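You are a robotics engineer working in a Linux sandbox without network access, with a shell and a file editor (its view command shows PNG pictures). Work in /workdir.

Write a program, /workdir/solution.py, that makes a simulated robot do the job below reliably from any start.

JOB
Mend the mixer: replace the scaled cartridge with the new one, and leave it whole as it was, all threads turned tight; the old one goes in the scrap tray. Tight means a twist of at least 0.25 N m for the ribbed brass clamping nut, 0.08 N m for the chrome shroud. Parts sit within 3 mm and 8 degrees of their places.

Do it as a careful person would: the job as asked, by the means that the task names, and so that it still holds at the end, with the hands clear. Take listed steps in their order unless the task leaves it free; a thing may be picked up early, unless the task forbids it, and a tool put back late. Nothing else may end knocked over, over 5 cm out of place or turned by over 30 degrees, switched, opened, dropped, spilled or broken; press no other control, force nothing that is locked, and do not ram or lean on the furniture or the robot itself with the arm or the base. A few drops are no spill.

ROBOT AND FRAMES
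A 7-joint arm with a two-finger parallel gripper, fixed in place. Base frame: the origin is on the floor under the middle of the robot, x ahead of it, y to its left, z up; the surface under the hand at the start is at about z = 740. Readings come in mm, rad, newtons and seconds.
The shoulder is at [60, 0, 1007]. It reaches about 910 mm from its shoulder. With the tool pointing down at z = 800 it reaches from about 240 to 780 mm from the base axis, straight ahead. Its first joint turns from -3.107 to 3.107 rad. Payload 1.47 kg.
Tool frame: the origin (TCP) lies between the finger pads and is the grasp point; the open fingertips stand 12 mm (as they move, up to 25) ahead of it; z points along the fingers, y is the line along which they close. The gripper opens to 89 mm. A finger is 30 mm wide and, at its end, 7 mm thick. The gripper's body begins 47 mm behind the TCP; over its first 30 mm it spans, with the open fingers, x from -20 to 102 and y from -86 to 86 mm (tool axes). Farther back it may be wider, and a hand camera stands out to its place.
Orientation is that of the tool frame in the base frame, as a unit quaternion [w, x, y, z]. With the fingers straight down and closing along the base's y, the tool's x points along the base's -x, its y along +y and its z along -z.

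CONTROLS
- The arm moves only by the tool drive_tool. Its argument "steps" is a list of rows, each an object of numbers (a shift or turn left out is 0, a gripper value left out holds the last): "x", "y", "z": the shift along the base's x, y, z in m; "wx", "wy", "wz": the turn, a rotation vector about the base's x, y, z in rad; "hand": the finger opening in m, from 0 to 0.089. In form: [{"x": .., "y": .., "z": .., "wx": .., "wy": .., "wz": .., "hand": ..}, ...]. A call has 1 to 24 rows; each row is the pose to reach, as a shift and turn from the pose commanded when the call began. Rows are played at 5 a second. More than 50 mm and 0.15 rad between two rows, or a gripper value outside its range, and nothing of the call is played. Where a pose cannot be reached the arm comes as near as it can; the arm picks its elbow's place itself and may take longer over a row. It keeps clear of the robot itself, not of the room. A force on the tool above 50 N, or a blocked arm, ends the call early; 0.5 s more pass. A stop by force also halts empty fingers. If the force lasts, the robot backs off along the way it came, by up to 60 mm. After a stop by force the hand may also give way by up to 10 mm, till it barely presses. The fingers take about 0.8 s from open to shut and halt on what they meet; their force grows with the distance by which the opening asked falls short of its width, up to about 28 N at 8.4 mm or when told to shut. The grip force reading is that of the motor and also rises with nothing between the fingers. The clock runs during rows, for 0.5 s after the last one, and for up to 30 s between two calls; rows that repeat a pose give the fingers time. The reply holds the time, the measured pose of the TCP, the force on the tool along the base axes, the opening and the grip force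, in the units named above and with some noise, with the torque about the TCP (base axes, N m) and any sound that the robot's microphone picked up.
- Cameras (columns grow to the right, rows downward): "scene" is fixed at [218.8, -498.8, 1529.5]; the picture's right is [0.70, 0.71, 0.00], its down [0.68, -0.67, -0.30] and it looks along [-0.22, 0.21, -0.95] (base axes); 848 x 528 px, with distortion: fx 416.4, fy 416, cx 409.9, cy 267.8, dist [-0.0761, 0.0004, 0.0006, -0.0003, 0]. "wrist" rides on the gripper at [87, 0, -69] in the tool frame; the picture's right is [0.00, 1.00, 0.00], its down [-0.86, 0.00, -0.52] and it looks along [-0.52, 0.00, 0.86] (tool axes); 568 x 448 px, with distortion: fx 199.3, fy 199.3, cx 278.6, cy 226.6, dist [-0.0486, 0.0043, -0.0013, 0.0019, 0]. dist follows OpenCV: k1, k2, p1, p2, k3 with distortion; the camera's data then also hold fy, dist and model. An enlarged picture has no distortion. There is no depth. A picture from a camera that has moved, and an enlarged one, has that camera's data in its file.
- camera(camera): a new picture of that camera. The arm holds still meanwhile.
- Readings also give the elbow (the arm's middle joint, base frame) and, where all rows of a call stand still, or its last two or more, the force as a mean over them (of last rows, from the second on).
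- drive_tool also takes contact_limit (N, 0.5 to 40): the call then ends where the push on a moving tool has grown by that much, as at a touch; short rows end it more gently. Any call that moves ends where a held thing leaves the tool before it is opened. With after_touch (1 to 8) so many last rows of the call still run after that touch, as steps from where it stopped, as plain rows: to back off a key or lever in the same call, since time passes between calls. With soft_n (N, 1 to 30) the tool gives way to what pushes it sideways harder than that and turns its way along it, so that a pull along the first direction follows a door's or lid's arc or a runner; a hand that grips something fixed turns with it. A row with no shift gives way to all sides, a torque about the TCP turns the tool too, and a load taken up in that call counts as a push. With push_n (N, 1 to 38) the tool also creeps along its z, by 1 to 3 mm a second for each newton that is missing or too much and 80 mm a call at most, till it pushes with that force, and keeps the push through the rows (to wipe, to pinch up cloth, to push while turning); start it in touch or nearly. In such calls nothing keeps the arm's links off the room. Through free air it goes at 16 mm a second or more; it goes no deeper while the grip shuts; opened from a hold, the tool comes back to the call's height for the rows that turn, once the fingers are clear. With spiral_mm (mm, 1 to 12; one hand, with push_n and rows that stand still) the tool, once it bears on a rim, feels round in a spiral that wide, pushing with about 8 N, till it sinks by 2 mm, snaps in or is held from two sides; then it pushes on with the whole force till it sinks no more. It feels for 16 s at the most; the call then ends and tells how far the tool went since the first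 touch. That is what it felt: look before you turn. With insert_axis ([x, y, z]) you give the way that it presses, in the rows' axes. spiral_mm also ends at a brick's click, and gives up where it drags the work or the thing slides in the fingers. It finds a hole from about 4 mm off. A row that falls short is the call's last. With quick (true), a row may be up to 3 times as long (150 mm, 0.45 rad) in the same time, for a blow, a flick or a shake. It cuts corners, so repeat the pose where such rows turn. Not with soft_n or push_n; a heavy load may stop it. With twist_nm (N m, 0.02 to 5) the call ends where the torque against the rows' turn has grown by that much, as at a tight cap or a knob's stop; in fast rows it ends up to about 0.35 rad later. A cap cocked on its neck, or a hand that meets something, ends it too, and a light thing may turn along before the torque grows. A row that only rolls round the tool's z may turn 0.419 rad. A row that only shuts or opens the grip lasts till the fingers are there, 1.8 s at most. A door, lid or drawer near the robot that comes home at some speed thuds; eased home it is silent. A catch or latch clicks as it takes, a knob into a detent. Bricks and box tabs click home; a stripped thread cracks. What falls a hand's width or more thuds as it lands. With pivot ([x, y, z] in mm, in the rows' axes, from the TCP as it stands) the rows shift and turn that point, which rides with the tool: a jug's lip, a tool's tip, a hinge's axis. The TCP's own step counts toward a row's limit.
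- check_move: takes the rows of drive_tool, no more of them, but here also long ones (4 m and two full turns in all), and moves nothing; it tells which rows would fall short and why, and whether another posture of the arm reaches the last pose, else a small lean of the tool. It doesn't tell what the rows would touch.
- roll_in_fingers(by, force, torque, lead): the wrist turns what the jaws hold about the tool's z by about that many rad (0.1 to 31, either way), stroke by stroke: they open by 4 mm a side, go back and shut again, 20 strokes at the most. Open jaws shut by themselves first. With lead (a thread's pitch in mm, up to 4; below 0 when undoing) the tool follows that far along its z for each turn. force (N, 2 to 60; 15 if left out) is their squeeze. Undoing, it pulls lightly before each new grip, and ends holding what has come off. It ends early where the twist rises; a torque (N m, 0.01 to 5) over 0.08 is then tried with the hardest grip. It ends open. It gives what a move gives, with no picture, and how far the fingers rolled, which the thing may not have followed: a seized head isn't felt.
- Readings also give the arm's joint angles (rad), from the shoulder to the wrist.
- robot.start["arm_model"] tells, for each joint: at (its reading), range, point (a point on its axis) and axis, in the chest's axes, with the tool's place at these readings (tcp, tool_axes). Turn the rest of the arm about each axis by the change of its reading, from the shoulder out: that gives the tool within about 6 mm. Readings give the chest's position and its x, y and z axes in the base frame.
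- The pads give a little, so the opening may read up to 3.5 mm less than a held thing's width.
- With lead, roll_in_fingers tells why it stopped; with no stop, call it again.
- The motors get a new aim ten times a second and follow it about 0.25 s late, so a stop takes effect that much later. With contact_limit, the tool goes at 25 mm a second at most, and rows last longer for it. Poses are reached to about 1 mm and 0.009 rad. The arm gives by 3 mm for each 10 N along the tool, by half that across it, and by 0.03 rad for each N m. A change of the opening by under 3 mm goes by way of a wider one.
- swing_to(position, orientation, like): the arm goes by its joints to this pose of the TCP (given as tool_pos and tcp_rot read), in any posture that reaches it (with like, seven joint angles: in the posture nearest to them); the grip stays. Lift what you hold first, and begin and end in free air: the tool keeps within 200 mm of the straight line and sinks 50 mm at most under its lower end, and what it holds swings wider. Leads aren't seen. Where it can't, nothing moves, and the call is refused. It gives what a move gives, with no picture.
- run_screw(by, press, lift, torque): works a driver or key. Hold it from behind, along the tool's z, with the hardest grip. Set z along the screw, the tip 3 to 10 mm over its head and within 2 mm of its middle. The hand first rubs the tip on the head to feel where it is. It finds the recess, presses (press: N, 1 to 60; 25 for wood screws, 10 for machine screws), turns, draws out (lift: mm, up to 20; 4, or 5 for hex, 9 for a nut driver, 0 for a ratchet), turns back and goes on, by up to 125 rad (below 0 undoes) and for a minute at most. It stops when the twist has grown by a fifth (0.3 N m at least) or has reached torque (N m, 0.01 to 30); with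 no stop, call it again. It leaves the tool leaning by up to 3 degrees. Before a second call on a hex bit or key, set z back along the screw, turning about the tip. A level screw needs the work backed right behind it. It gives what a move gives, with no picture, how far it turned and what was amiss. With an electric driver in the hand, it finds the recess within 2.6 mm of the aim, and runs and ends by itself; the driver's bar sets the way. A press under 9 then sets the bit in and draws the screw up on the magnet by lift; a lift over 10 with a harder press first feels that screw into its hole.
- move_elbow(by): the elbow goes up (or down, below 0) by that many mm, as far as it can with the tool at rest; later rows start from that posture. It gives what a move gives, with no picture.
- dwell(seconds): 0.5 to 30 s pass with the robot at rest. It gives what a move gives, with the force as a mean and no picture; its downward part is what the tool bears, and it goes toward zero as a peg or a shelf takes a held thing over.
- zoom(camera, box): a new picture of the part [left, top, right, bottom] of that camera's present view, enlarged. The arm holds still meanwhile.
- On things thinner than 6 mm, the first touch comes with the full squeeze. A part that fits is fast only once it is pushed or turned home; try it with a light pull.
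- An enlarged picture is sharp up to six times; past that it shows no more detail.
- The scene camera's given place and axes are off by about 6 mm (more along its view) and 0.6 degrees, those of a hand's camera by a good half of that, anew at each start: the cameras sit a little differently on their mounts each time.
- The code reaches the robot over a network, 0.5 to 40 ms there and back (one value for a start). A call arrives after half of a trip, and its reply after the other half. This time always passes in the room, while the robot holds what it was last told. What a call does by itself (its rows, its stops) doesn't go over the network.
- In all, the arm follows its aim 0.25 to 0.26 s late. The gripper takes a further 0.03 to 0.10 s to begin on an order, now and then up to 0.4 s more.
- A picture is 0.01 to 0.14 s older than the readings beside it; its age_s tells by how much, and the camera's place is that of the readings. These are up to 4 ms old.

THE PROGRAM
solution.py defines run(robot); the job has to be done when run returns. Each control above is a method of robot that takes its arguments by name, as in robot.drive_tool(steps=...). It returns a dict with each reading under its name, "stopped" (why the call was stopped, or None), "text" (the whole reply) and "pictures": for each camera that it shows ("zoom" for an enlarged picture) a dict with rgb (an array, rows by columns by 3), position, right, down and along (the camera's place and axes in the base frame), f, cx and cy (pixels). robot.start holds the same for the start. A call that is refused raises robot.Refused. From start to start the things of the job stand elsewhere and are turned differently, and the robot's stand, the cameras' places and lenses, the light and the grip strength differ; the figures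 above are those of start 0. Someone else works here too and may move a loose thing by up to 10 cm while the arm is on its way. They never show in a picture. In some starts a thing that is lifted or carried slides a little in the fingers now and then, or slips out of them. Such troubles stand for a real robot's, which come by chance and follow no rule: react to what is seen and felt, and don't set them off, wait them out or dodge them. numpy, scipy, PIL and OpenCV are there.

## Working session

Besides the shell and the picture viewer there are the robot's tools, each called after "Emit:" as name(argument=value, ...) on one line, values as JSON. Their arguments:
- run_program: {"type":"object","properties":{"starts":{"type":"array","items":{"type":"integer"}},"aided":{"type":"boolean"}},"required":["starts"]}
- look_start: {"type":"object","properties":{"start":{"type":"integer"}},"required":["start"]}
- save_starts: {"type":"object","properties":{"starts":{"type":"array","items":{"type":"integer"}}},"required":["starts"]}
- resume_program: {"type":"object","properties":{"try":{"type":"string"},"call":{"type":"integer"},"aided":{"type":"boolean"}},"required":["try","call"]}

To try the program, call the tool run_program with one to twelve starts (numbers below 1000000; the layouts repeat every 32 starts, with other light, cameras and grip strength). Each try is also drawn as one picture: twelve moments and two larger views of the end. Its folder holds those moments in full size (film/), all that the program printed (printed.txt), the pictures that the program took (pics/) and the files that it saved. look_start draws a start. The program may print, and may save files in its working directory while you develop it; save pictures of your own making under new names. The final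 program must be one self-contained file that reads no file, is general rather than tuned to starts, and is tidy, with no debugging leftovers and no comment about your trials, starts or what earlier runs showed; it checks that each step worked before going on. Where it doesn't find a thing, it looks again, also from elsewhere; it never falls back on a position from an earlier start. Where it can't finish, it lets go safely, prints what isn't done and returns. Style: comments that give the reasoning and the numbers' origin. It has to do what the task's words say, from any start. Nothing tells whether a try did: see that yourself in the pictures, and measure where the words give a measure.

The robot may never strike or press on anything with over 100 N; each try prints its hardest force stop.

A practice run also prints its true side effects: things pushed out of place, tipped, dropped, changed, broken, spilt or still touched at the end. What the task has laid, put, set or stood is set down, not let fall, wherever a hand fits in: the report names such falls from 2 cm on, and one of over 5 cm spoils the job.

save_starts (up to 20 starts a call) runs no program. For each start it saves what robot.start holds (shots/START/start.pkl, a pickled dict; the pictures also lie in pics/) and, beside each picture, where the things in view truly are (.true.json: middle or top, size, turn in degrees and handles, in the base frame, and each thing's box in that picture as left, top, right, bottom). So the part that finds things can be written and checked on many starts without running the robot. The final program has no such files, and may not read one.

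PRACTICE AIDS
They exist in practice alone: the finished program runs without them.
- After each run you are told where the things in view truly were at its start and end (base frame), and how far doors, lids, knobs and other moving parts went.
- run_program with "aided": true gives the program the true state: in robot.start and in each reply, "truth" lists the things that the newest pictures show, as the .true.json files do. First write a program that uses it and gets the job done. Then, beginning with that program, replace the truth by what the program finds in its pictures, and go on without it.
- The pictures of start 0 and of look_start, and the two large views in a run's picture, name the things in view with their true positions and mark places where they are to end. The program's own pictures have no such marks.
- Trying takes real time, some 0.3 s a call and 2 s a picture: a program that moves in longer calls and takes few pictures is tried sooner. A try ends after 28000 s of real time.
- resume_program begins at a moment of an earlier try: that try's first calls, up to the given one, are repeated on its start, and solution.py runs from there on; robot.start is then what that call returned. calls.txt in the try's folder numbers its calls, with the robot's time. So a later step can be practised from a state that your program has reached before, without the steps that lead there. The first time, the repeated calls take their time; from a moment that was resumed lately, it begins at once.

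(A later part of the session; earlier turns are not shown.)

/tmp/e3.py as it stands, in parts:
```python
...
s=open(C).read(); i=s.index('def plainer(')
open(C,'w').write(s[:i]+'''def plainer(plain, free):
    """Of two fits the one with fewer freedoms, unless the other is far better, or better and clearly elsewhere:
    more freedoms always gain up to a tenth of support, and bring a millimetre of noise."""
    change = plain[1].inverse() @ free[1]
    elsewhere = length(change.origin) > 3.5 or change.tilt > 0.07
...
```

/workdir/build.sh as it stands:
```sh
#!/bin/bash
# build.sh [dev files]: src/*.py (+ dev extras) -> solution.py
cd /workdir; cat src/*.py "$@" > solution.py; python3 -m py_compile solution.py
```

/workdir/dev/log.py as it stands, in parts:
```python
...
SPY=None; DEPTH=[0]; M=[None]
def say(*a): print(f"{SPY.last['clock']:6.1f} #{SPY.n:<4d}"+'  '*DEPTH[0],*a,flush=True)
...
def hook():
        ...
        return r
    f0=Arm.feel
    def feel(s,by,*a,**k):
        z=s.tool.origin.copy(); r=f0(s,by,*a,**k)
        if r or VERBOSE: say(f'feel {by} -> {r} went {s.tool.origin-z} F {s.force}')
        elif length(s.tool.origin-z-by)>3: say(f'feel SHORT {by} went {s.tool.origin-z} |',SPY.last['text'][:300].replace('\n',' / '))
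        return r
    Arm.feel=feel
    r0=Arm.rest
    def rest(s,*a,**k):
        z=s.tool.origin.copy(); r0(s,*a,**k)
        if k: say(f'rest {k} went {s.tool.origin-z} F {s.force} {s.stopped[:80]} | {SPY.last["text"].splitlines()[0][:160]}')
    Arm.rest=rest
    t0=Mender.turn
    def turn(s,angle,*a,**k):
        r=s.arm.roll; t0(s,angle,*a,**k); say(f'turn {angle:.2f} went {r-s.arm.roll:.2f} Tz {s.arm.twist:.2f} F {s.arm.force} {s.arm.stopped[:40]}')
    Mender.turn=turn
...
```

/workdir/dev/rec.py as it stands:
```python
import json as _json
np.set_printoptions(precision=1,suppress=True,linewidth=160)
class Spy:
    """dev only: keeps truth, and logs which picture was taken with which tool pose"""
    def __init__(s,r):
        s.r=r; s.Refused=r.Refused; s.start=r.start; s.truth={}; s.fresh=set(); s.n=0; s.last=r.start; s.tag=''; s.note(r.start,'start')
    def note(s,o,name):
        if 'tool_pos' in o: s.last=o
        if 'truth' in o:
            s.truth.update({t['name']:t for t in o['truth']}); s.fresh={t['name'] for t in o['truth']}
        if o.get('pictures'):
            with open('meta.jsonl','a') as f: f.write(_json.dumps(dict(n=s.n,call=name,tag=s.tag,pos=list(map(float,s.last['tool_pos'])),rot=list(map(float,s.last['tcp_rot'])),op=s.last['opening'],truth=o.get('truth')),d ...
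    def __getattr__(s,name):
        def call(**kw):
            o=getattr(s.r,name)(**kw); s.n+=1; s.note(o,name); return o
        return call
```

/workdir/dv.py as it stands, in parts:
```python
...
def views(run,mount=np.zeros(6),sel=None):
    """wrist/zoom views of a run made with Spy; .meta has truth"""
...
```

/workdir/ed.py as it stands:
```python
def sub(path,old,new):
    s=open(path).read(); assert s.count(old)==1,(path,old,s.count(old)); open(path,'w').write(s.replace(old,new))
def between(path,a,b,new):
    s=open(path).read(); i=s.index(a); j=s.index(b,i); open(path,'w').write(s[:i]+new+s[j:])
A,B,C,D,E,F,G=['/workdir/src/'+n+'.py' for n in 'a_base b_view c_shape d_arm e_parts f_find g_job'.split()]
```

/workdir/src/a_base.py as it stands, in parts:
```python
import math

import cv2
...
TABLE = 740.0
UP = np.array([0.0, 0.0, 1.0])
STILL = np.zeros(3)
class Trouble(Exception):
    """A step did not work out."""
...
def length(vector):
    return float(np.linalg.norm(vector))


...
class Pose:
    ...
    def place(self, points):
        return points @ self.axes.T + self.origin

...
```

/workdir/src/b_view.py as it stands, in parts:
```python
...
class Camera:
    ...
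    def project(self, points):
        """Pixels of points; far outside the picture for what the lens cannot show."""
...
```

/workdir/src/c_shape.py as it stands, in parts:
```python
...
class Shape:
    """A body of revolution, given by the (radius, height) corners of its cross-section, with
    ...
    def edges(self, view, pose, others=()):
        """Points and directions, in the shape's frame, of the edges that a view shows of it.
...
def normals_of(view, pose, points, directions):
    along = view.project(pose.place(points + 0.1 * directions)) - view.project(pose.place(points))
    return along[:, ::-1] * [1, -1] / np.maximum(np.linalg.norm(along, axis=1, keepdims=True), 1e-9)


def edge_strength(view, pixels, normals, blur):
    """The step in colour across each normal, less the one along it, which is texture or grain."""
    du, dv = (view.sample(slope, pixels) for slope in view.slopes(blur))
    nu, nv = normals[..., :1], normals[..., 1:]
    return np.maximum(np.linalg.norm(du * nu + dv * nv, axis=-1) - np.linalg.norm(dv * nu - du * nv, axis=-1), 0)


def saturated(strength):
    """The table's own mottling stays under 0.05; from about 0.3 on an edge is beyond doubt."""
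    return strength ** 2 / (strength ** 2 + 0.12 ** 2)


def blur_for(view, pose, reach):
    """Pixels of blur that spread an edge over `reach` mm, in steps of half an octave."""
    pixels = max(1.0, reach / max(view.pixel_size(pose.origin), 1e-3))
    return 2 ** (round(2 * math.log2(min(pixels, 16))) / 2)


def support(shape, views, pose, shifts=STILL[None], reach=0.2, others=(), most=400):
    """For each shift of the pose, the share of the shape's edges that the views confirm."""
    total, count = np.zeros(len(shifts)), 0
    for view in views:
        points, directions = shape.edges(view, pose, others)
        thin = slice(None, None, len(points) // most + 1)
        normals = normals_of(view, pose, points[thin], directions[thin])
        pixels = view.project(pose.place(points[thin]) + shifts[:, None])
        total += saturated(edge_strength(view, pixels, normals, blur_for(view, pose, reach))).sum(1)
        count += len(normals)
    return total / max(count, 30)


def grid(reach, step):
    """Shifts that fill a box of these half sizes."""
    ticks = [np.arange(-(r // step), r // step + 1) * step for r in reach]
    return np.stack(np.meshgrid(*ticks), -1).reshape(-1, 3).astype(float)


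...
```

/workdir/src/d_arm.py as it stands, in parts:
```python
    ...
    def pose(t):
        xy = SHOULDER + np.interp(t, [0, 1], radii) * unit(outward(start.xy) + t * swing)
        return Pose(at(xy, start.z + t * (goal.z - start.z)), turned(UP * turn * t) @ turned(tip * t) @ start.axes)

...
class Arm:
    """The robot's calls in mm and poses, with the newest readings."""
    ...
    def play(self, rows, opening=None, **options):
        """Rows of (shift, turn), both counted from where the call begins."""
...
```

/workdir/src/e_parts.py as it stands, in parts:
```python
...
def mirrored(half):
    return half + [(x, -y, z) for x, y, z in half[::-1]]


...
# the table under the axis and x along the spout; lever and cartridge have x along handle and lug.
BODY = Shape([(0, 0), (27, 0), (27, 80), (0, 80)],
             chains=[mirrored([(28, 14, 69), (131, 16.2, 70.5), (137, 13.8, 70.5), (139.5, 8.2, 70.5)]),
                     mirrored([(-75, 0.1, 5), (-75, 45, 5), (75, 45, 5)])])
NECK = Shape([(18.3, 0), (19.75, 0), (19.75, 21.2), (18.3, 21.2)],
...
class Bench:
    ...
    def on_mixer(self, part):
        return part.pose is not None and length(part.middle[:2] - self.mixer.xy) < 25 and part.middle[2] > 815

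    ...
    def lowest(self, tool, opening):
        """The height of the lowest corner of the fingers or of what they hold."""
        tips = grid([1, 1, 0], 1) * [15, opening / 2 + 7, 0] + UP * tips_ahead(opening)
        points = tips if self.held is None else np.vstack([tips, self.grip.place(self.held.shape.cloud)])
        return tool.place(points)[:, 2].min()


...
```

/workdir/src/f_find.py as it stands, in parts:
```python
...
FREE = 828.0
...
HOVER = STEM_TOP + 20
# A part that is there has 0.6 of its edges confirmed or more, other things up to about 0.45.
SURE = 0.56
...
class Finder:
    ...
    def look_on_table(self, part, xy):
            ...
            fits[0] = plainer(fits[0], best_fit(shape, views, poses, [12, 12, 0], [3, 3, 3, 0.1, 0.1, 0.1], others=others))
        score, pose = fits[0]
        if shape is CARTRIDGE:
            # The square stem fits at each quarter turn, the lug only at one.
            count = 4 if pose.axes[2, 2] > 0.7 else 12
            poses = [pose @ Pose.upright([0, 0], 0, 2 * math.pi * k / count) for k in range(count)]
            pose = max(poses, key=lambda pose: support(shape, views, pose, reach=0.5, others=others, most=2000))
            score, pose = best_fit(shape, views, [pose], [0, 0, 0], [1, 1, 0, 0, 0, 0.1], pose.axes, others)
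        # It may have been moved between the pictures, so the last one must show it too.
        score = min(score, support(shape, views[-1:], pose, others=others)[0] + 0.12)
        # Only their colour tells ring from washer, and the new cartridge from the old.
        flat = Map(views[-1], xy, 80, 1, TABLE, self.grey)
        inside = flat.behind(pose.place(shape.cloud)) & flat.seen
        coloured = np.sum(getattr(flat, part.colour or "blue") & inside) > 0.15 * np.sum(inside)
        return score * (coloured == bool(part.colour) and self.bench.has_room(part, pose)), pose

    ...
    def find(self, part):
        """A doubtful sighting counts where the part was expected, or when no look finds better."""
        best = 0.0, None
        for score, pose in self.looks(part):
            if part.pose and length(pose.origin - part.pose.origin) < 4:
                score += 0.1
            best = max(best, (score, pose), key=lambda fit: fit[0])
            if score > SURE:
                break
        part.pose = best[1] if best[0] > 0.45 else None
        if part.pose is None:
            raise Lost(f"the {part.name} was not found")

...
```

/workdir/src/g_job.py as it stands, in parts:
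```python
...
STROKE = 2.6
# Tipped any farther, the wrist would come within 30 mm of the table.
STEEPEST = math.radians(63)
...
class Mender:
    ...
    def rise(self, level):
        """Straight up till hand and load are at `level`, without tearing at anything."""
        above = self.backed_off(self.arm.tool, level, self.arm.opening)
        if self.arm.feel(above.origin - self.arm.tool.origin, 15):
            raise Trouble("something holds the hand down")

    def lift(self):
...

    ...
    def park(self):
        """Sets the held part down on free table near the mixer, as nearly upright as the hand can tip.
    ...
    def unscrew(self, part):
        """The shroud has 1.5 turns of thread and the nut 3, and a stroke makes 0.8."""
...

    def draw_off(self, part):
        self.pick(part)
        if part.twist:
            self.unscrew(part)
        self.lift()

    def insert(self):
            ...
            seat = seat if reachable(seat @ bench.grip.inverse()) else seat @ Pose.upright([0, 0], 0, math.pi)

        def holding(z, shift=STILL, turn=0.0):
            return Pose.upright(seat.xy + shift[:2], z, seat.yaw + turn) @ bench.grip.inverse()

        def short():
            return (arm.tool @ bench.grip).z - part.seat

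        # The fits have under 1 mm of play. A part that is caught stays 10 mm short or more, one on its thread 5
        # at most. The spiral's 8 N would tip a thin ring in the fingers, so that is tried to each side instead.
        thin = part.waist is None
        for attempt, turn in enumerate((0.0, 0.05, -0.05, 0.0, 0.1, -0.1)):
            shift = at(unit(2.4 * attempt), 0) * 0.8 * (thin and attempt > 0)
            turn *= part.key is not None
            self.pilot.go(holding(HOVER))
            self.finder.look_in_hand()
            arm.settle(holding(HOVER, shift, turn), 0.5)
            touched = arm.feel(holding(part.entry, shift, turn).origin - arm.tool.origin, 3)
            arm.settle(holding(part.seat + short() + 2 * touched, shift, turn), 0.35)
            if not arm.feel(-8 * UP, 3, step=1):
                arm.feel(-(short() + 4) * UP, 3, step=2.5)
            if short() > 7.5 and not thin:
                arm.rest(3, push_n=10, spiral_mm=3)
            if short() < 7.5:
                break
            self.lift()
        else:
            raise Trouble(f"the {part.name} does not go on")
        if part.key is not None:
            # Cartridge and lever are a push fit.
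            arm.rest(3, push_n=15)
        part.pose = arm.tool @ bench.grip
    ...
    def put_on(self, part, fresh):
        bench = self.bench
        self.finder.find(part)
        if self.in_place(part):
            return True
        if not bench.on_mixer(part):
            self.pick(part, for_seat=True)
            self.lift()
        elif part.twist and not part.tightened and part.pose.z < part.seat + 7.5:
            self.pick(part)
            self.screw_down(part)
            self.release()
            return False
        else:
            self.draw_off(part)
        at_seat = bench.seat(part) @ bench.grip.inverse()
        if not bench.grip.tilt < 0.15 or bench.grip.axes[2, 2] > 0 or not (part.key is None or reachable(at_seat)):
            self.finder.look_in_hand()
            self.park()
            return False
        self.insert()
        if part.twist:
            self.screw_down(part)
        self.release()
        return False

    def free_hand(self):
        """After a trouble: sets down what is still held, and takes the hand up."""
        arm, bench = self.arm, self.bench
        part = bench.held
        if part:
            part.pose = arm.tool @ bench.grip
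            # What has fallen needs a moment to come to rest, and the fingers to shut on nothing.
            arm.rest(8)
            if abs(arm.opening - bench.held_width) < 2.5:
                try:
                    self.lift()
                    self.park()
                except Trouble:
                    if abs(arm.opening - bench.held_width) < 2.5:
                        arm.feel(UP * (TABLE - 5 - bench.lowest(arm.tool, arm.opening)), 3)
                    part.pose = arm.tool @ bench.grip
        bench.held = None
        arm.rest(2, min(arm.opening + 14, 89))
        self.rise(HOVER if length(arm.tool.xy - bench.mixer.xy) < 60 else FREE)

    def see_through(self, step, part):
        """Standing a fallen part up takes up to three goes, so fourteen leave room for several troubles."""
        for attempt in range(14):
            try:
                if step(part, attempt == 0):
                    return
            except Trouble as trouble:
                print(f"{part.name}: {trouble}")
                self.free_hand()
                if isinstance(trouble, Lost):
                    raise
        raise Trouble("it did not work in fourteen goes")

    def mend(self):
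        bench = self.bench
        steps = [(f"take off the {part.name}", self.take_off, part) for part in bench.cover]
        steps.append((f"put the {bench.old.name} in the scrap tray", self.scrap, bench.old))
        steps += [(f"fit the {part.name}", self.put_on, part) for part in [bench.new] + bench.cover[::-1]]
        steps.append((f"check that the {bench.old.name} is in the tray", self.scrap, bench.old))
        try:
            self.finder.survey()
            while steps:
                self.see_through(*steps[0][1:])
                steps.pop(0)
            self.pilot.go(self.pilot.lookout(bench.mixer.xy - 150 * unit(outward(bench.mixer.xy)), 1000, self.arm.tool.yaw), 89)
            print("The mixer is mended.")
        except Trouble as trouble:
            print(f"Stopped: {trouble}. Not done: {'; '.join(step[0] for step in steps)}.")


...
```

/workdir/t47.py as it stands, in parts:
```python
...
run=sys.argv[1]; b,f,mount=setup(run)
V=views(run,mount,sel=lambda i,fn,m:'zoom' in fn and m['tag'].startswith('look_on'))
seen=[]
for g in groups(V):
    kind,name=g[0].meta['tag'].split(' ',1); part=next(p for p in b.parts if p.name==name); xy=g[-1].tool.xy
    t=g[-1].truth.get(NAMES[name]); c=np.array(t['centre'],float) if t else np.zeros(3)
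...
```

View /workdir/v/a.png

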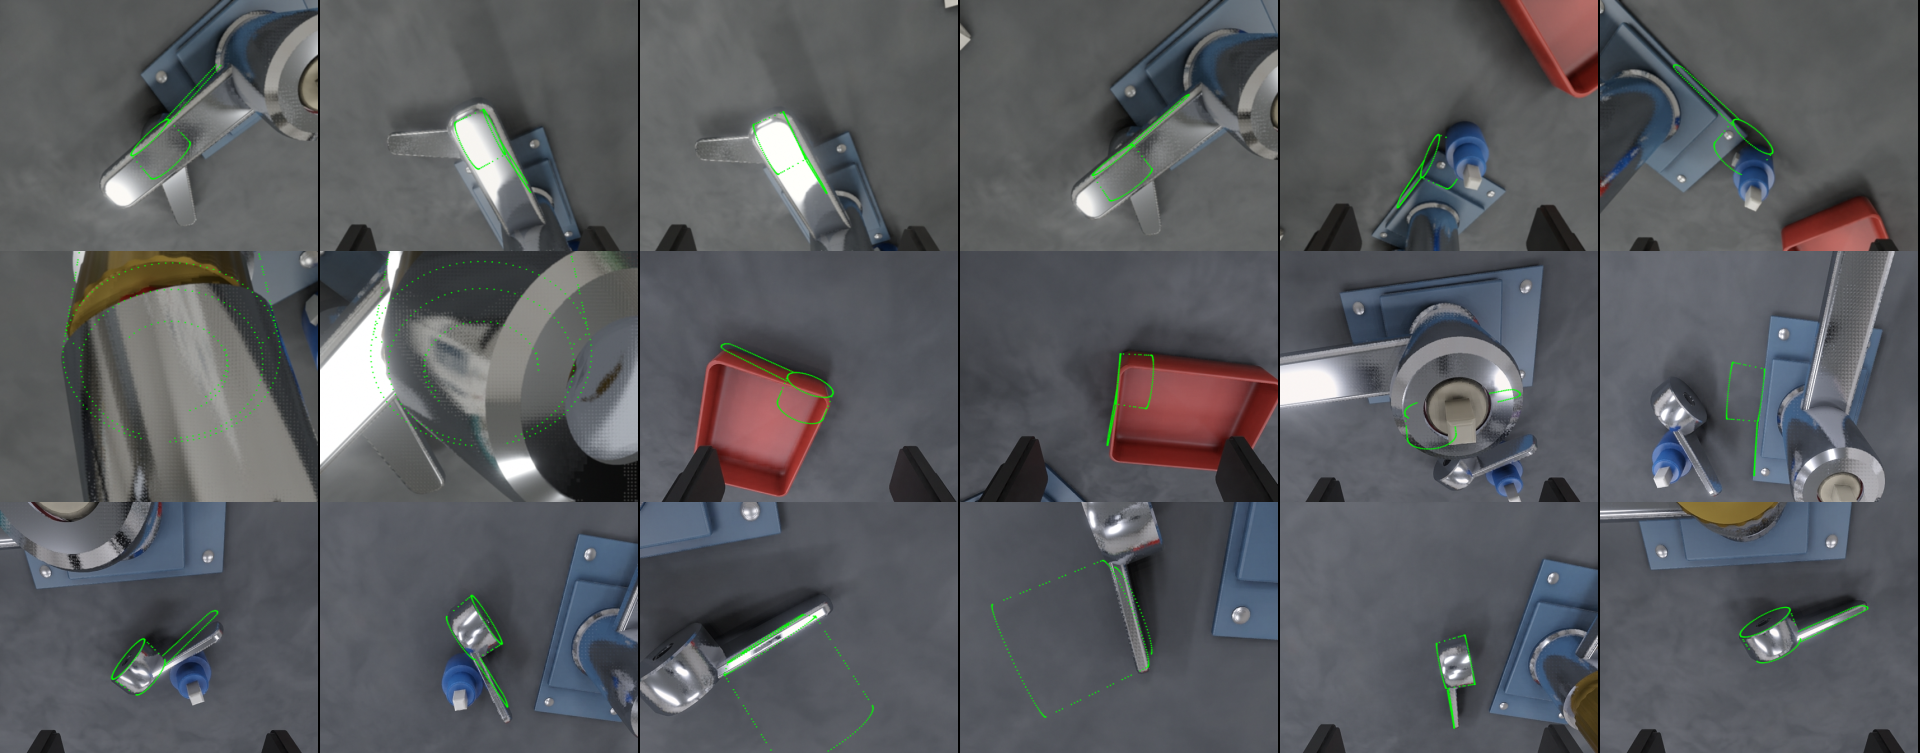

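```bash
cd /workdir && python3 - <<'E'
from ed import *
between(C,"def support(","def grid(",'''def support(shape, views, pose, shifts=STILL[None], reach=0.2, others=(), most=400):
    """For each shift of the pose, the share of the shape's edges that the views confirm."""
    total, count = np.zeros(len(shifts)), 0
    for view in views:
        points, directions = shape.edges(view, pose, others)
        thin = slice(None, None, len(points) // most + 1)
        normals = normals_of(view, pose, points[thin], directions[thin])
        pixels = view.project(pose.place(points[thin]) + shifts[:, None])
        # Edges of each direction count about alike, or one long edge of another thing would pass for the shape.
        alike = np.sum(np.abs(normals @ normals.T) > math.cos(0.27), axis=1)
        weights = 1 / (alike + len(normals) / 20)
        weights *= len(normals) / max(weights.sum(), 1e-9)
        total += saturated(edge_strength(view, pixels, normals, blur_for(view, pose, reach))) @ weights
        count += len(normals)
    return total / max(count, 30)


''')
sub(E,'''BODY = Shape([(0, 0), (27, 0), (27, 80), (0, 80)],
             chains=[mirrored([(28, 14, 69), (131, 16.2, 70.5), (137, 13.8, 70.5), (139.5, 8.2, 70.5)]),
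                     mirrored([(-75, 0.1, 5), (-75, 45, 5), (75, 45, 5)])])''',
'''BODY = Shape([(0, 0), (27, 0), (27, 80), (0, 80)], boxes=[[(26, -15.5, 61), (138.5, 15.5, 70.3)]],
             chains=[mirrored([(-75, 0.1, 5), (-75, 45, 5), (75, 45, 5)])])''')
E
(for r in 025_start4 025_start7 025_start23; do sed "s/m\['tag'\].startswith('look_on')/m['tag'].startswith('find ')/; s/kind,name=g\[0\].meta\['tag'\].split(' ',1);/name=g[0].meta['tag'][5:]; kind='look_on_mixer' if g[0].tool.z>915 and length(g[0].tool.xy-b.mixer.xy)<15 else 'look_on_table';/" t47.py > t47b.py; OMP_NUM_THREADS=1 python3 t47b.py $r; done > v/m.txt;  OMP_NUM_THREADS=1 python3 t47.py 026_start1 lever shroud > v/n.txt )& OMP_NUM_THREADS=1 python3 t47.py 026_start5 > v/l.txt; wait; tail -n 50 v/n.txt v/l.txt v/m.txt
```

```text
==> v/n.txt <==
43 table lever 0.32 tilt 90 true 12 err [17.   3.4  2.1] 29s
57 table lever 0.60 tilt 90 true 12 err [50.1 -1.5  5.8] 22s
74 table lever 0.56 tilt 0 true 12 err [44.  -5.4  1. ] 24s
91 table lever 0.26 tilt 90 true 12 err [13.7 11.   8.9] 15s
115 table lever 0.00 tilt 101 true 12 err [160.3 -55.3   2.5] 29s
159 table shroud 0.19 tilt 90 true 32 err [ -83.5   23.5 -113. ] 11s
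175 table shroud 0.02 tilt 90 true 32 err [  51.1   81.7 -113. ] 9s
211 table shroud 0.18 tilt 90 true 32 err [ -64.3   45.4 -113. ] 12s
235 table shroud 0.17 tilt 90 true 32 err [-112.7   55.1 -113. ] 6s

==> v/l.txt <==
38 table lever 0.42 tilt 97 true 90 err [ 169.7 -177.9  -12.6] 14s
54 table lever 0.24 tilt 0 true 90 err [ 11.7  37.  -16. ] 39s
70 table lever 0.39 tilt 90 true 90 err [  1.1  -6.7 -14.9] 37s
109 table lever 0.45 tilt 90 true 90 err [  0.8  -1.5 -14.9] 53s
147 table shroud 0.79 tilt 180 true 180 err [0.1 0.1 0.4] 5s
256 table clamping nut 0.86 tilt 0 true 0 err [ 0.8 -0.2  0.5] 6s
288 table scaled cartridge 0.62 tilt 1 true 0 err [ 1.4  1.  -0.2] 11s
296 table new cartridge 0.72 tilt 0 true 0 err [ 0.7  0.3 -0.5] 19s
318 table new cartridge 0.66 tilt 90 true 90 err [0.6 0.7 0.5] 22s
341 table new cartridge 0.62 tilt 90 true 90 err [ 0.6 -0.3  0.2] 25s
365 table new cartridge 0.68 tilt 0 true 0 err [ 0.4 -0.5 -0.5] 14s
393 table new cartridge 0.30 tilt 90 true 90 err [ 30.7 -21.3   0.4] 21s
407 table new cartridge 0.64 tilt 90 true 90 err [ 0.9  1.7 -0.8] 18s
450 mixer new cartridge 0.73 tilt 0 true 0 err [ 0.2 -0.3  0.1] 7s
455 table slip washer 0.97 tilt 0 true 0 err [ 0.3 -0.4  0.7] 2s
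488 mixer slip washer 0.83 tilt 0 true 0 err [-0.2 -0.   0.7] 1s
543 mixer clamping nut 0.76 tilt 0 true 0 err [0.  0.3 1.1] 2s
547 table stop ring 0.88 tilt 0 true 0 err [-0.7 -0.3  0.5] 1s
568 mixer stop ring 0.75 tilt 0 true 0 err [-0.2  0.1  0.9] 2s
578 table shroud 0.69 tilt 180 true 180 err [-0.3 -0.5  0.4] 7s
636 table shroud 0.24 tilt 90 true 180 err [ 63.6 303.3  -0. ] 18s
663 table lever 0.62 tilt 0 true 0 err [0.5 0.  0. ] 14s
687 mixer lever 0.69 tilt 0 true 3 err [ 0.5 -0.6 -0.1] 6s

==> v/m.txt <==
141 table scaled cartridge 0.76 tilt 0 true 0 err [-0.4 -0.1  0.1] 12s
149 table new cartridge 0.79 tilt 0 true 0 err [ 0.1  0.4 -0.5] 17s
178 mixer new cartridge 0.72 tilt 0 true 0 err [-0.3  0.6  0.4] 6s
182 table slip washer 0.94 tilt 0 true 0 err [-0.  -0.1  0.7] 1s
201 mixer slip washer 0.85 tilt 0 true 0 err [-0.3  0.1  0.7] 1s
205 table clamping nut 0.84 tilt 0 true 0 err [0.  0.7 0.5] 7s
256 mixer clamping nut 0.91 tilt 0 true 0 err [-0.2  0.1  0.7] 2s
261 table stop ring 0.87 tilt 0 true 0 err [-0.4  0.5  0.5] 2s
285 mixer stop ring 0.75 tilt 0 true 0 err [-0.2  0.1  0.8] 4s
290 table shroud 0.71 tilt 0 true 0 err [-0.6  0.5  0.3] 9s
331 mixer shroud 0.71 tilt 0 true 0 err [-0.2  0.   0.7] 6s
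336 table lever 0.24 tilt 0 true 0 err [4.3 1.8 0. ] 17s
346 table lever 0.63 tilt 0 true 0 err [ 0.6 -0.3  0. ] 20s
368 mixer lever 0.61 tilt 1 true 3 err [-1.2 -0.2 -0.9] 4s
147 table scaled cartridge 0.66 tilt 0 true 0 err [-0.3  0.5 -0.3] 17s
153 table new cartridge 0.76 tilt 0 true 0 err [-0.4 -0.  -0.5] 14s
175 mixer new cartridge 0.71 tilt 0 true 0 err [-0.2 -0.4  0.3] 5s
179 table slip washer 0.95 tilt 0 true 0 err [-0.1 -0.3  0.7] 1s
202 mixer slip washer 0.83 tilt 0 true 0 err [-0.2 -0.1  0.1] 1s
207 table clamping nut 0.93 tilt 0 true 0 err [-0.3 -0.3  0.5] 6s
260 mixer clamping nut 0.85 tilt 0 true 0 err [-0.  -0.1  0.9] 2s
264 table stop ring 0.88 tilt 0 true 0 err [-0.8 -0.4  0.5] 2s
288 mixer stop ring 0.82 tilt 0 true 0 err [-0.1  0.3  0. ] 2s
292 table shroud 0.77 tilt 0 true 0 err [0.3 0.5 0.4] 7s
332 mixer shroud 0.72 tilt 0 true 0 err [0.  0.1 0.1] 3s
337 table lever 0.63 tilt 0 true 0 err [0.9 0.2 0. ] 15s
361 mixer lever 0.61 tilt 1 true 3 err [ 0.2 -0.   1.3] 7s
146 table scaled cartridge 0.66 tilt 0 true 0 err [ 0.5  0.3 -0.5] 17s
154 table new cartridge 0.14 tilt 0 true 0 err [-12.   -2.2  -0.5] 18s
171 table new cartridge 0.75 tilt 0 true 0 err [-0.1  0.6 -0.5] 13s
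199 mixer new cartridge 0.71 tilt 0 true 0 err [-0.4 -0.  -0.4] 7s
203 table slip washer 0.97 tilt 0 true 0 err [-0.1 -0.   0.7] 1s
220 mixer slip washer 0.84 tilt 0 true 0 err [ 0.5 -0.6  0.5] 2s
224 table clamping nut 0.93 tilt 0 true 0 err [-0.6 -0.1  0.4] 7s
275 mixer clamping nut 0.88 tilt 0 true 0 err [-0.   0.3  0.5] 2s
279 table stop ring 0.88 tilt 0 true 0 err [-0.1 -0.5  0.5] 1s
300 mixer stop ring 0.81 tilt 0 true 0 err [-0.5  0.2 -0.2] 2s
305 table shroud 0.73 tilt 0 true 0 err [ 0.4 -0.6  0.3] 5s
345 mixer shroud 0.73 tilt 0 true 0 err [0.3 0.5 0.3] 3s
350 table lever 0.66 tilt 0 true 0 err [ 0.8 -0.6 -0. ] 13s
373 mixer lever 0.60 tilt 0 true 3 err [0.1 0.1 0.3] 5s
```

```bash
cd /workdir && python3 - <<'E'
from ed import *
between(C,"def support(","def grid(",'''def support(shape, views, pose, shifts=STILL[None], reach=0.2, others=(), most=400):
    """For each shift of the pose, the share of the shape's edges that the views confirm."""
    total, count = np.zeros(len(shifts)), 0
    for view in views:
        points, directions = shape.edges(view, pose, others)
        thin = slice(None, None, len(points) // most + 1)
        normals = normals_of(view, pose, points[thin], directions[thin])
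        pixels = view.project(pose.place(points[thin]) + shifts[:, None])
        total += saturated(edge_strength(view, pixels, normals, blur_for(view, pose, reach))).sum(1)
        count += len(normals)
    return total / max(count, 30)


def least_support(shape, views, pose, others):
    """A check on a fit: its support in the worst of the views that have most of it in sight, with edges
    of each direction counting about alike, so that one long edge of another thing does not pass for it."""
    scores = []
    for view in views:
        points, directions = shape.edges(view, pose, others)
        if len(points) > max(30, 0.55 * len(shape.edges(view, pose)[0])):
            normals = normals_of(view, pose, points, directions)
            alike = np.sum(np.abs(normals @ normals.T) > math.cos(0.27), axis=1)
            strength = edge_strength(view, view.project(pose.place(points)), normals, blur_for(view, pose, 0.2))
            scores.append(np.average(saturated(strength), weights=1 / (alike + 10)))
    return min(scores, default=0.35)


''')
sub(F,'''        # It may have been moved between the pictures, so the last one must show it too.
        score = min(score, support(shape, views[-1:], pose, others=others)[0] + 0.12)
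''','''        # This also catches a part that was moved between the pictures.
        score = min(score, least_support(shape, views, pose, others) + 0.12)
''')
E
(for r in 025_start4 025_start7; do OMP_NUM_THREADS=1 python3 t47b.py $r lever "new cartridge" "scaled cartridge" shroud; done > v/m.txt;  OMP_NUM_THREADS=1 python3 t47.py 026_start1 lever > v/n.txt )& OMP_NUM_THREADS=1 python3 t47.py 026_start5 > v/l.txt; wait; tail -n 50 v/n.txt v/l.txt v/m.txt
```

```text
==> v/n.txt <==
43 table lever 0.35 tilt 90 true 12 err [17.1  1.9  2.1] 26s
57 table lever 0.47 tilt 90 true 12 err [47.1 -9.4  2.1] 19s
74 table lever 0.47 tilt 91 true 12 err [ 51.6 -17.2   7.1] 27s
91 table lever 0.23 tilt 115 true 12 err [ 9.4 13.8 13.4] 19s
115 table lever 0.45 tilt 90 true 12 err [159.9 -53.8   2.1] 32s

==> v/l.txt <==
38 table lever 0.43 tilt 90 true 90 err [ 170.8 -176.   -14.9] 14s
54 table lever 0.41 tilt 90 true 90 err [41.7 13.9 -7.6] 29s
70 table lever 0.52 tilt 89 true 90 err [ -1.5  -3.8 -14.3] 31s
109 table lever 0.52 tilt 90 true 90 err [  0.8  -1.5 -14.9] 29s
147 table shroud 0.80 tilt 180 true 180 err [0.1 0.1 0.4] 5s
256 table clamping nut 0.86 tilt 0 true 0 err [ 0.8 -0.2  0.5] 6s
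288 table scaled cartridge 0.69 tilt 0 true 0 err [-0.3 -0.7 -0.2] 10s
296 table new cartridge 0.73 tilt 0 true 0 err [ 0.7  0.3 -0.5] 18s
318 table new cartridge 0.73 tilt 90 true 90 err [0.6 0.7 0.5] 13s
341 table new cartridge 0.67 tilt 90 true 90 err [ 0.6 -0.3  0.2] 15s
365 table new cartridge 0.68 tilt 0 true 0 err [ 0.4 -0.5 -0.5] 14s
393 table new cartridge 0.23 tilt 90 true 90 err [ 33.4 -14.1  -1. ] 12s
407 table new cartridge 0.69 tilt 90 true 90 err [ 0.9  1.7 -0.8] 21s
450 mixer new cartridge 0.73 tilt 0 true 0 err [ 0.2 -0.3  0.1] 7s
455 table slip washer 0.97 tilt 0 true 0 err [ 0.3 -0.4  0.7] 3s
488 mixer slip washer 0.83 tilt 0 true 0 err [-0.2 -0.   0.7] 2s
543 mixer clamping nut 0.76 tilt 0 true 0 err [0.  0.3 1.1] 2s
547 table stop ring 0.89 tilt 0 true 0 err [-0.7 -0.3  0.5] 3s
568 mixer stop ring 0.75 tilt 0 true 0 err [-0.2  0.1  0.9] 3s
578 table shroud 0.70 tilt 180 true 180 err [-0.3 -0.5  0.4] 7s
636 table shroud 0.37 tilt 105 true 180 err [ 57.4 289.8   2.7] 19s
663 table lever 0.68 tilt 0 true 0 err [0.3 0.2 0. ] 14s
687 mixer lever 0.72 tilt 0 true 3 err [ 0.5 -0.6 -0.1] 4s

==> v/m.txt <==
141 table scaled cartridge 0.73 tilt 0 true 0 err [-0.5 -0.1  0.1] 10s
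149 table new cartridge 0.80 tilt 0 true 0 err [ 0.1  0.4 -0.5] 14s
178 mixer new cartridge 0.73 tilt 0 true 0 err [-0.3  0.6  0.4] 6s
290 table shroud 0.71 tilt 0 true 0 err [-0.6  0.5  0.3] 6s
331 mixer shroud 0.71 tilt 0 true 0 err [-0.2  0.   0.7] 2s
336 table lever 0.33 tilt 99 true 0 err [ 9.9 -0.1 18.4] 14s
346 table lever 0.62 tilt 0 true 0 err [ 0.6 -0.3  0. ] 12s
368 mixer lever 0.67 tilt 1 true 3 err [-1.2 -0.2 -0.9] 5s
147 table scaled cartridge 0.64 tilt 0 true 0 err [-0.3  0.4 -0.3] 11s
153 table new cartridge 0.75 tilt 0 true 0 err [-0.4 -0.  -0.5] 15s
175 mixer new cartridge 0.72 tilt 0 true 0 err [-0.2 -0.4  0.3] 5s
292 table shroud 0.77 tilt 0 true 0 err [0.3 0.5 0.4] 5s
332 mixer shroud 0.72 tilt 0 true 0 err [0.  0.1 0.1] 2s
337 table lever 0.66 tilt 0 true 0 err [0.9 0.2 0. ] 12s
361 mixer lever 0.65 tilt 0 true 3 err [0.8 0.9 2.2] 5s
```

```bash
cd /workdir && python3 - <<'E'
from ed import *
sub(F,"best[0] > 0.45","best[0] > 0.48")
sub(F,"other things up to about 0.45.","other things up to 0.47.")
sub(G,'''        if part.twist:
            self.unscrew(part)
        self.lift()
''','''        if self.on_thread(part):
            self.unscrew(part)
        self.lift()
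''')
sub(G,'''    def draw_off(self, part):''','''    def on_thread(self, part):
        return part.twist > 0 and self.bench.on_mixer(part) and part.pose.z < part.seat + CAUGHT

    def draw_off(self, part):''')
sub(G,"        elif part.twist and not part.tightened and part.pose.z < part.seat + 7.5:","        elif self.on_thread(part) and not part.tightened:")
sub(G,'''        # The fits have under 1 mm of play. A part that is caught stays 10 mm short or more, one on its thread 5
        # at most. The spiral's 8 N would tip a thin ring in the fingers, so that is tried to each side instead.
''','''        # The fits have under 1 mm of play. The spiral's 8 N would tip a thin ring
        # in the fingers, so that is tried a little to each side instead.
''')
sub(G,"if short() > 7.5 and not thin:","if short() > CAUGHT and not thin:")
sub(G,"if short() < 7.5:","if short() < CAUGHT:")
sub(G,'''# Tipped any farther''','''# A part that is caught on an edge stays 10 mm short of its place or more, one on top of its thread 5 at most.
CAUGHT = 7.5
# Tipped any farther''')
between(G,"        self.rise(HOVER if length(arm.tool.xy - bench.mixer.xy) < 60 else FREE)","    def mend(self):",'''        self.rise(HOVER if bench.mixer and length(arm.tool.xy - bench.mixer.xy) < 60 else FREE)

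    def see_through(self, step, part):
        """Standing a fallen part up takes up to three goes, so fourteen leave room for several troubles."""
        for attempt in range(14):
            try:
                if step(part, attempt == 0):
                    return
            except Lost:
                raise
            except Trouble as trouble:
                print(f"{part.name}: {trouble}")
                with contextlib.suppress(Trouble):
                    self.free_hand()
        raise Trouble("it did not work in fourteen goes")

''')
sub(G,'''        except Trouble as trouble:
            print(f"Stopped''','''        except Trouble as trouble:
            with contextlib.suppress(Trouble):
                self.free_hand()
            print(f"Stopped''')
sub(A,"import math\n","import contextlib\nimport math\n")
sub('dev/log.py',"    r0=Arm.rest\n","""    e0=Arm.raise_elbow
    def elb(s):
        a=s.swivel; z=s.tool.origin.copy(); e0(s)
        if abs(a)>0.45: say(f'elbow {a:.2f} -> {s.swivel:.2f} tool moved {s.tool.origin-z}')
    Arm.raise_elbow=elb
    a0=Arm.act
    def act(s,*a,**k):
        z=s.tool.origin.copy()
        try: a0(s,*a,**k)
        except Trouble: say('SLIP',M[0].bench.held and M[0].bench.held.name,'from',z,'at',s.tool.origin,'mixer',M[0].bench.mixer.xy,SPY.last['stopped']); raise
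        finally:
            if 'heard' in SPY.last['text'] or 'out of reach' in SPY.last['text']: say('TEXT',[l for l in SPY.last['text'].splitlines() if 'heard' in l or 'out of reach' in l],'from',z,'at',s.tool.origin)
    Arm.act=act
    r0=Arm.rest
""")
E
sed -n '/def free_hand/,$p' src/g_job.py
```

```text
    def free_hand(self):
        """After a trouble: sets down what is still held, and takes the hand up."""
        arm, bench = self.arm, self.bench
        part = bench.held
        if part:
            part.pose = arm.tool @ bench.grip
            # What has fallen needs a moment to come to rest, and the fingers to shut on nothing.
            arm.rest(8)
            if abs(arm.opening - bench.held_width) < 2.5:
                try:
                    self.lift()
                    self.park()
                except Trouble:
                    if abs(arm.opening - bench.held_width) < 2.5:
                        arm.feel(UP * (TABLE - 5 - bench.lowest(arm.tool, arm.opening)), 3)
                    part.pose = arm.tool @ bench.grip
        bench.held = None
        arm.rest(2, min(arm.opening + 14, 89))
        self.rise(HOVER if bench.mixer and length(arm.tool.xy - bench.mixer.xy) < 60 else FREE)

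    def see_through(self, step, part):
        """Standing a fallen part up takes up to three goes, so fourteen leave room for several troubles."""
        for attempt in range(14):
            try:
                if step(part, attempt == 0):
                    return
            except Lost:
                raise
            except Trouble as trouble:
                print(f"{part.name}: {trouble}")
                with contextlib.suppress(Trouble):
                    self.free_hand()
        raise Trouble("it did not work in fourteen goes")

    def mend(self):
        bench = self.bench
        steps = [(f"take off the {part.name}", self.take_off, part) for part in bench.cover]
        steps.append((f"put the {bench.old.name} in the scrap tray", self.scrap, bench.old))
        steps += [(f"fit the {part.name}", self.put_on, part) for part in [bench.new] + bench.cover[::-1]]
        steps.append((f"check that the {bench.old.name} is in the tray", self.scrap, bench.old))
        try:
            self.finder.survey()
            while steps:
                self.see_through(*steps[0][1:])
                steps.pop(0)
            self.pilot.go(self.pilot.lookout(bench.mixer.xy - 150 * unit(outward(bench.mixer.xy)), 1000, self.arm.tool.yaw), 89)
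            print("The mixer is mended.")
        except Trouble as trouble:
            with contextlib.suppress(Trouble):
                self.free_hand()
            print(f"Stopped: {trouble}. Not done: {'; '.join(step[0] for step in steps)}.")


def run(robot):
    Mender(robot).mend()
```

```bash
cd /workdir && python3 - <<'E'
from ed import *
between(G,"    def free_hand(self):","    def see_through(",'''    def still_holds(self):
        """Whether there is still something in the fingers; notes where the part is, or was last."""
        arm, bench = self.arm, self.bench
        if bench.held:
            bench.held.pose = arm.tool @ bench.grip
            # What has fallen needs a moment to come to rest, and the fingers to shut on nothing.
            with contextlib.suppress(Trouble):
                arm.rest(8, 0)
            bench.held, bench.held_width = bench.held if arm.opening > 3 else None, arm.opening
        return bench.held is not None

    def free_hand(self):
        """After a trouble: sets down what is still held, at worst right below, and takes the hand up."""
        arm, bench = self.arm, self.bench
        with contextlib.suppress(Trouble):
            if self.still_holds():
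                self.lift()
                self.park()
        with contextlib.suppress(Trouble):
            if self.still_holds():
                arm.feel(UP * (TABLE - 5 - bench.lowest(arm.tool, arm.opening)), 3)
                bench.held.pose = arm.tool @ bench.grip
        bench.held = None
        with contextlib.suppress(Trouble):
            arm.rest(2, min(arm.opening + 14, 89))
            self.rise(HOVER if bench.mixer and length(arm.tool.xy - bench.mixer.xy) < 60 else FREE)

''')
sub(G,'''                with contextlib.suppress(Trouble):
                    self.free_hand()
        raise''','''                self.free_hand()
        raise''')
sub(G,'''            with contextlib.suppress(Trouble):
                self.free_hand()
            print(f"Stopped''','''            self.free_hand()
            print(f"Stopped''')
E
./build.sh dev/rec.py dev/log.py
```

```text
(no output)
```

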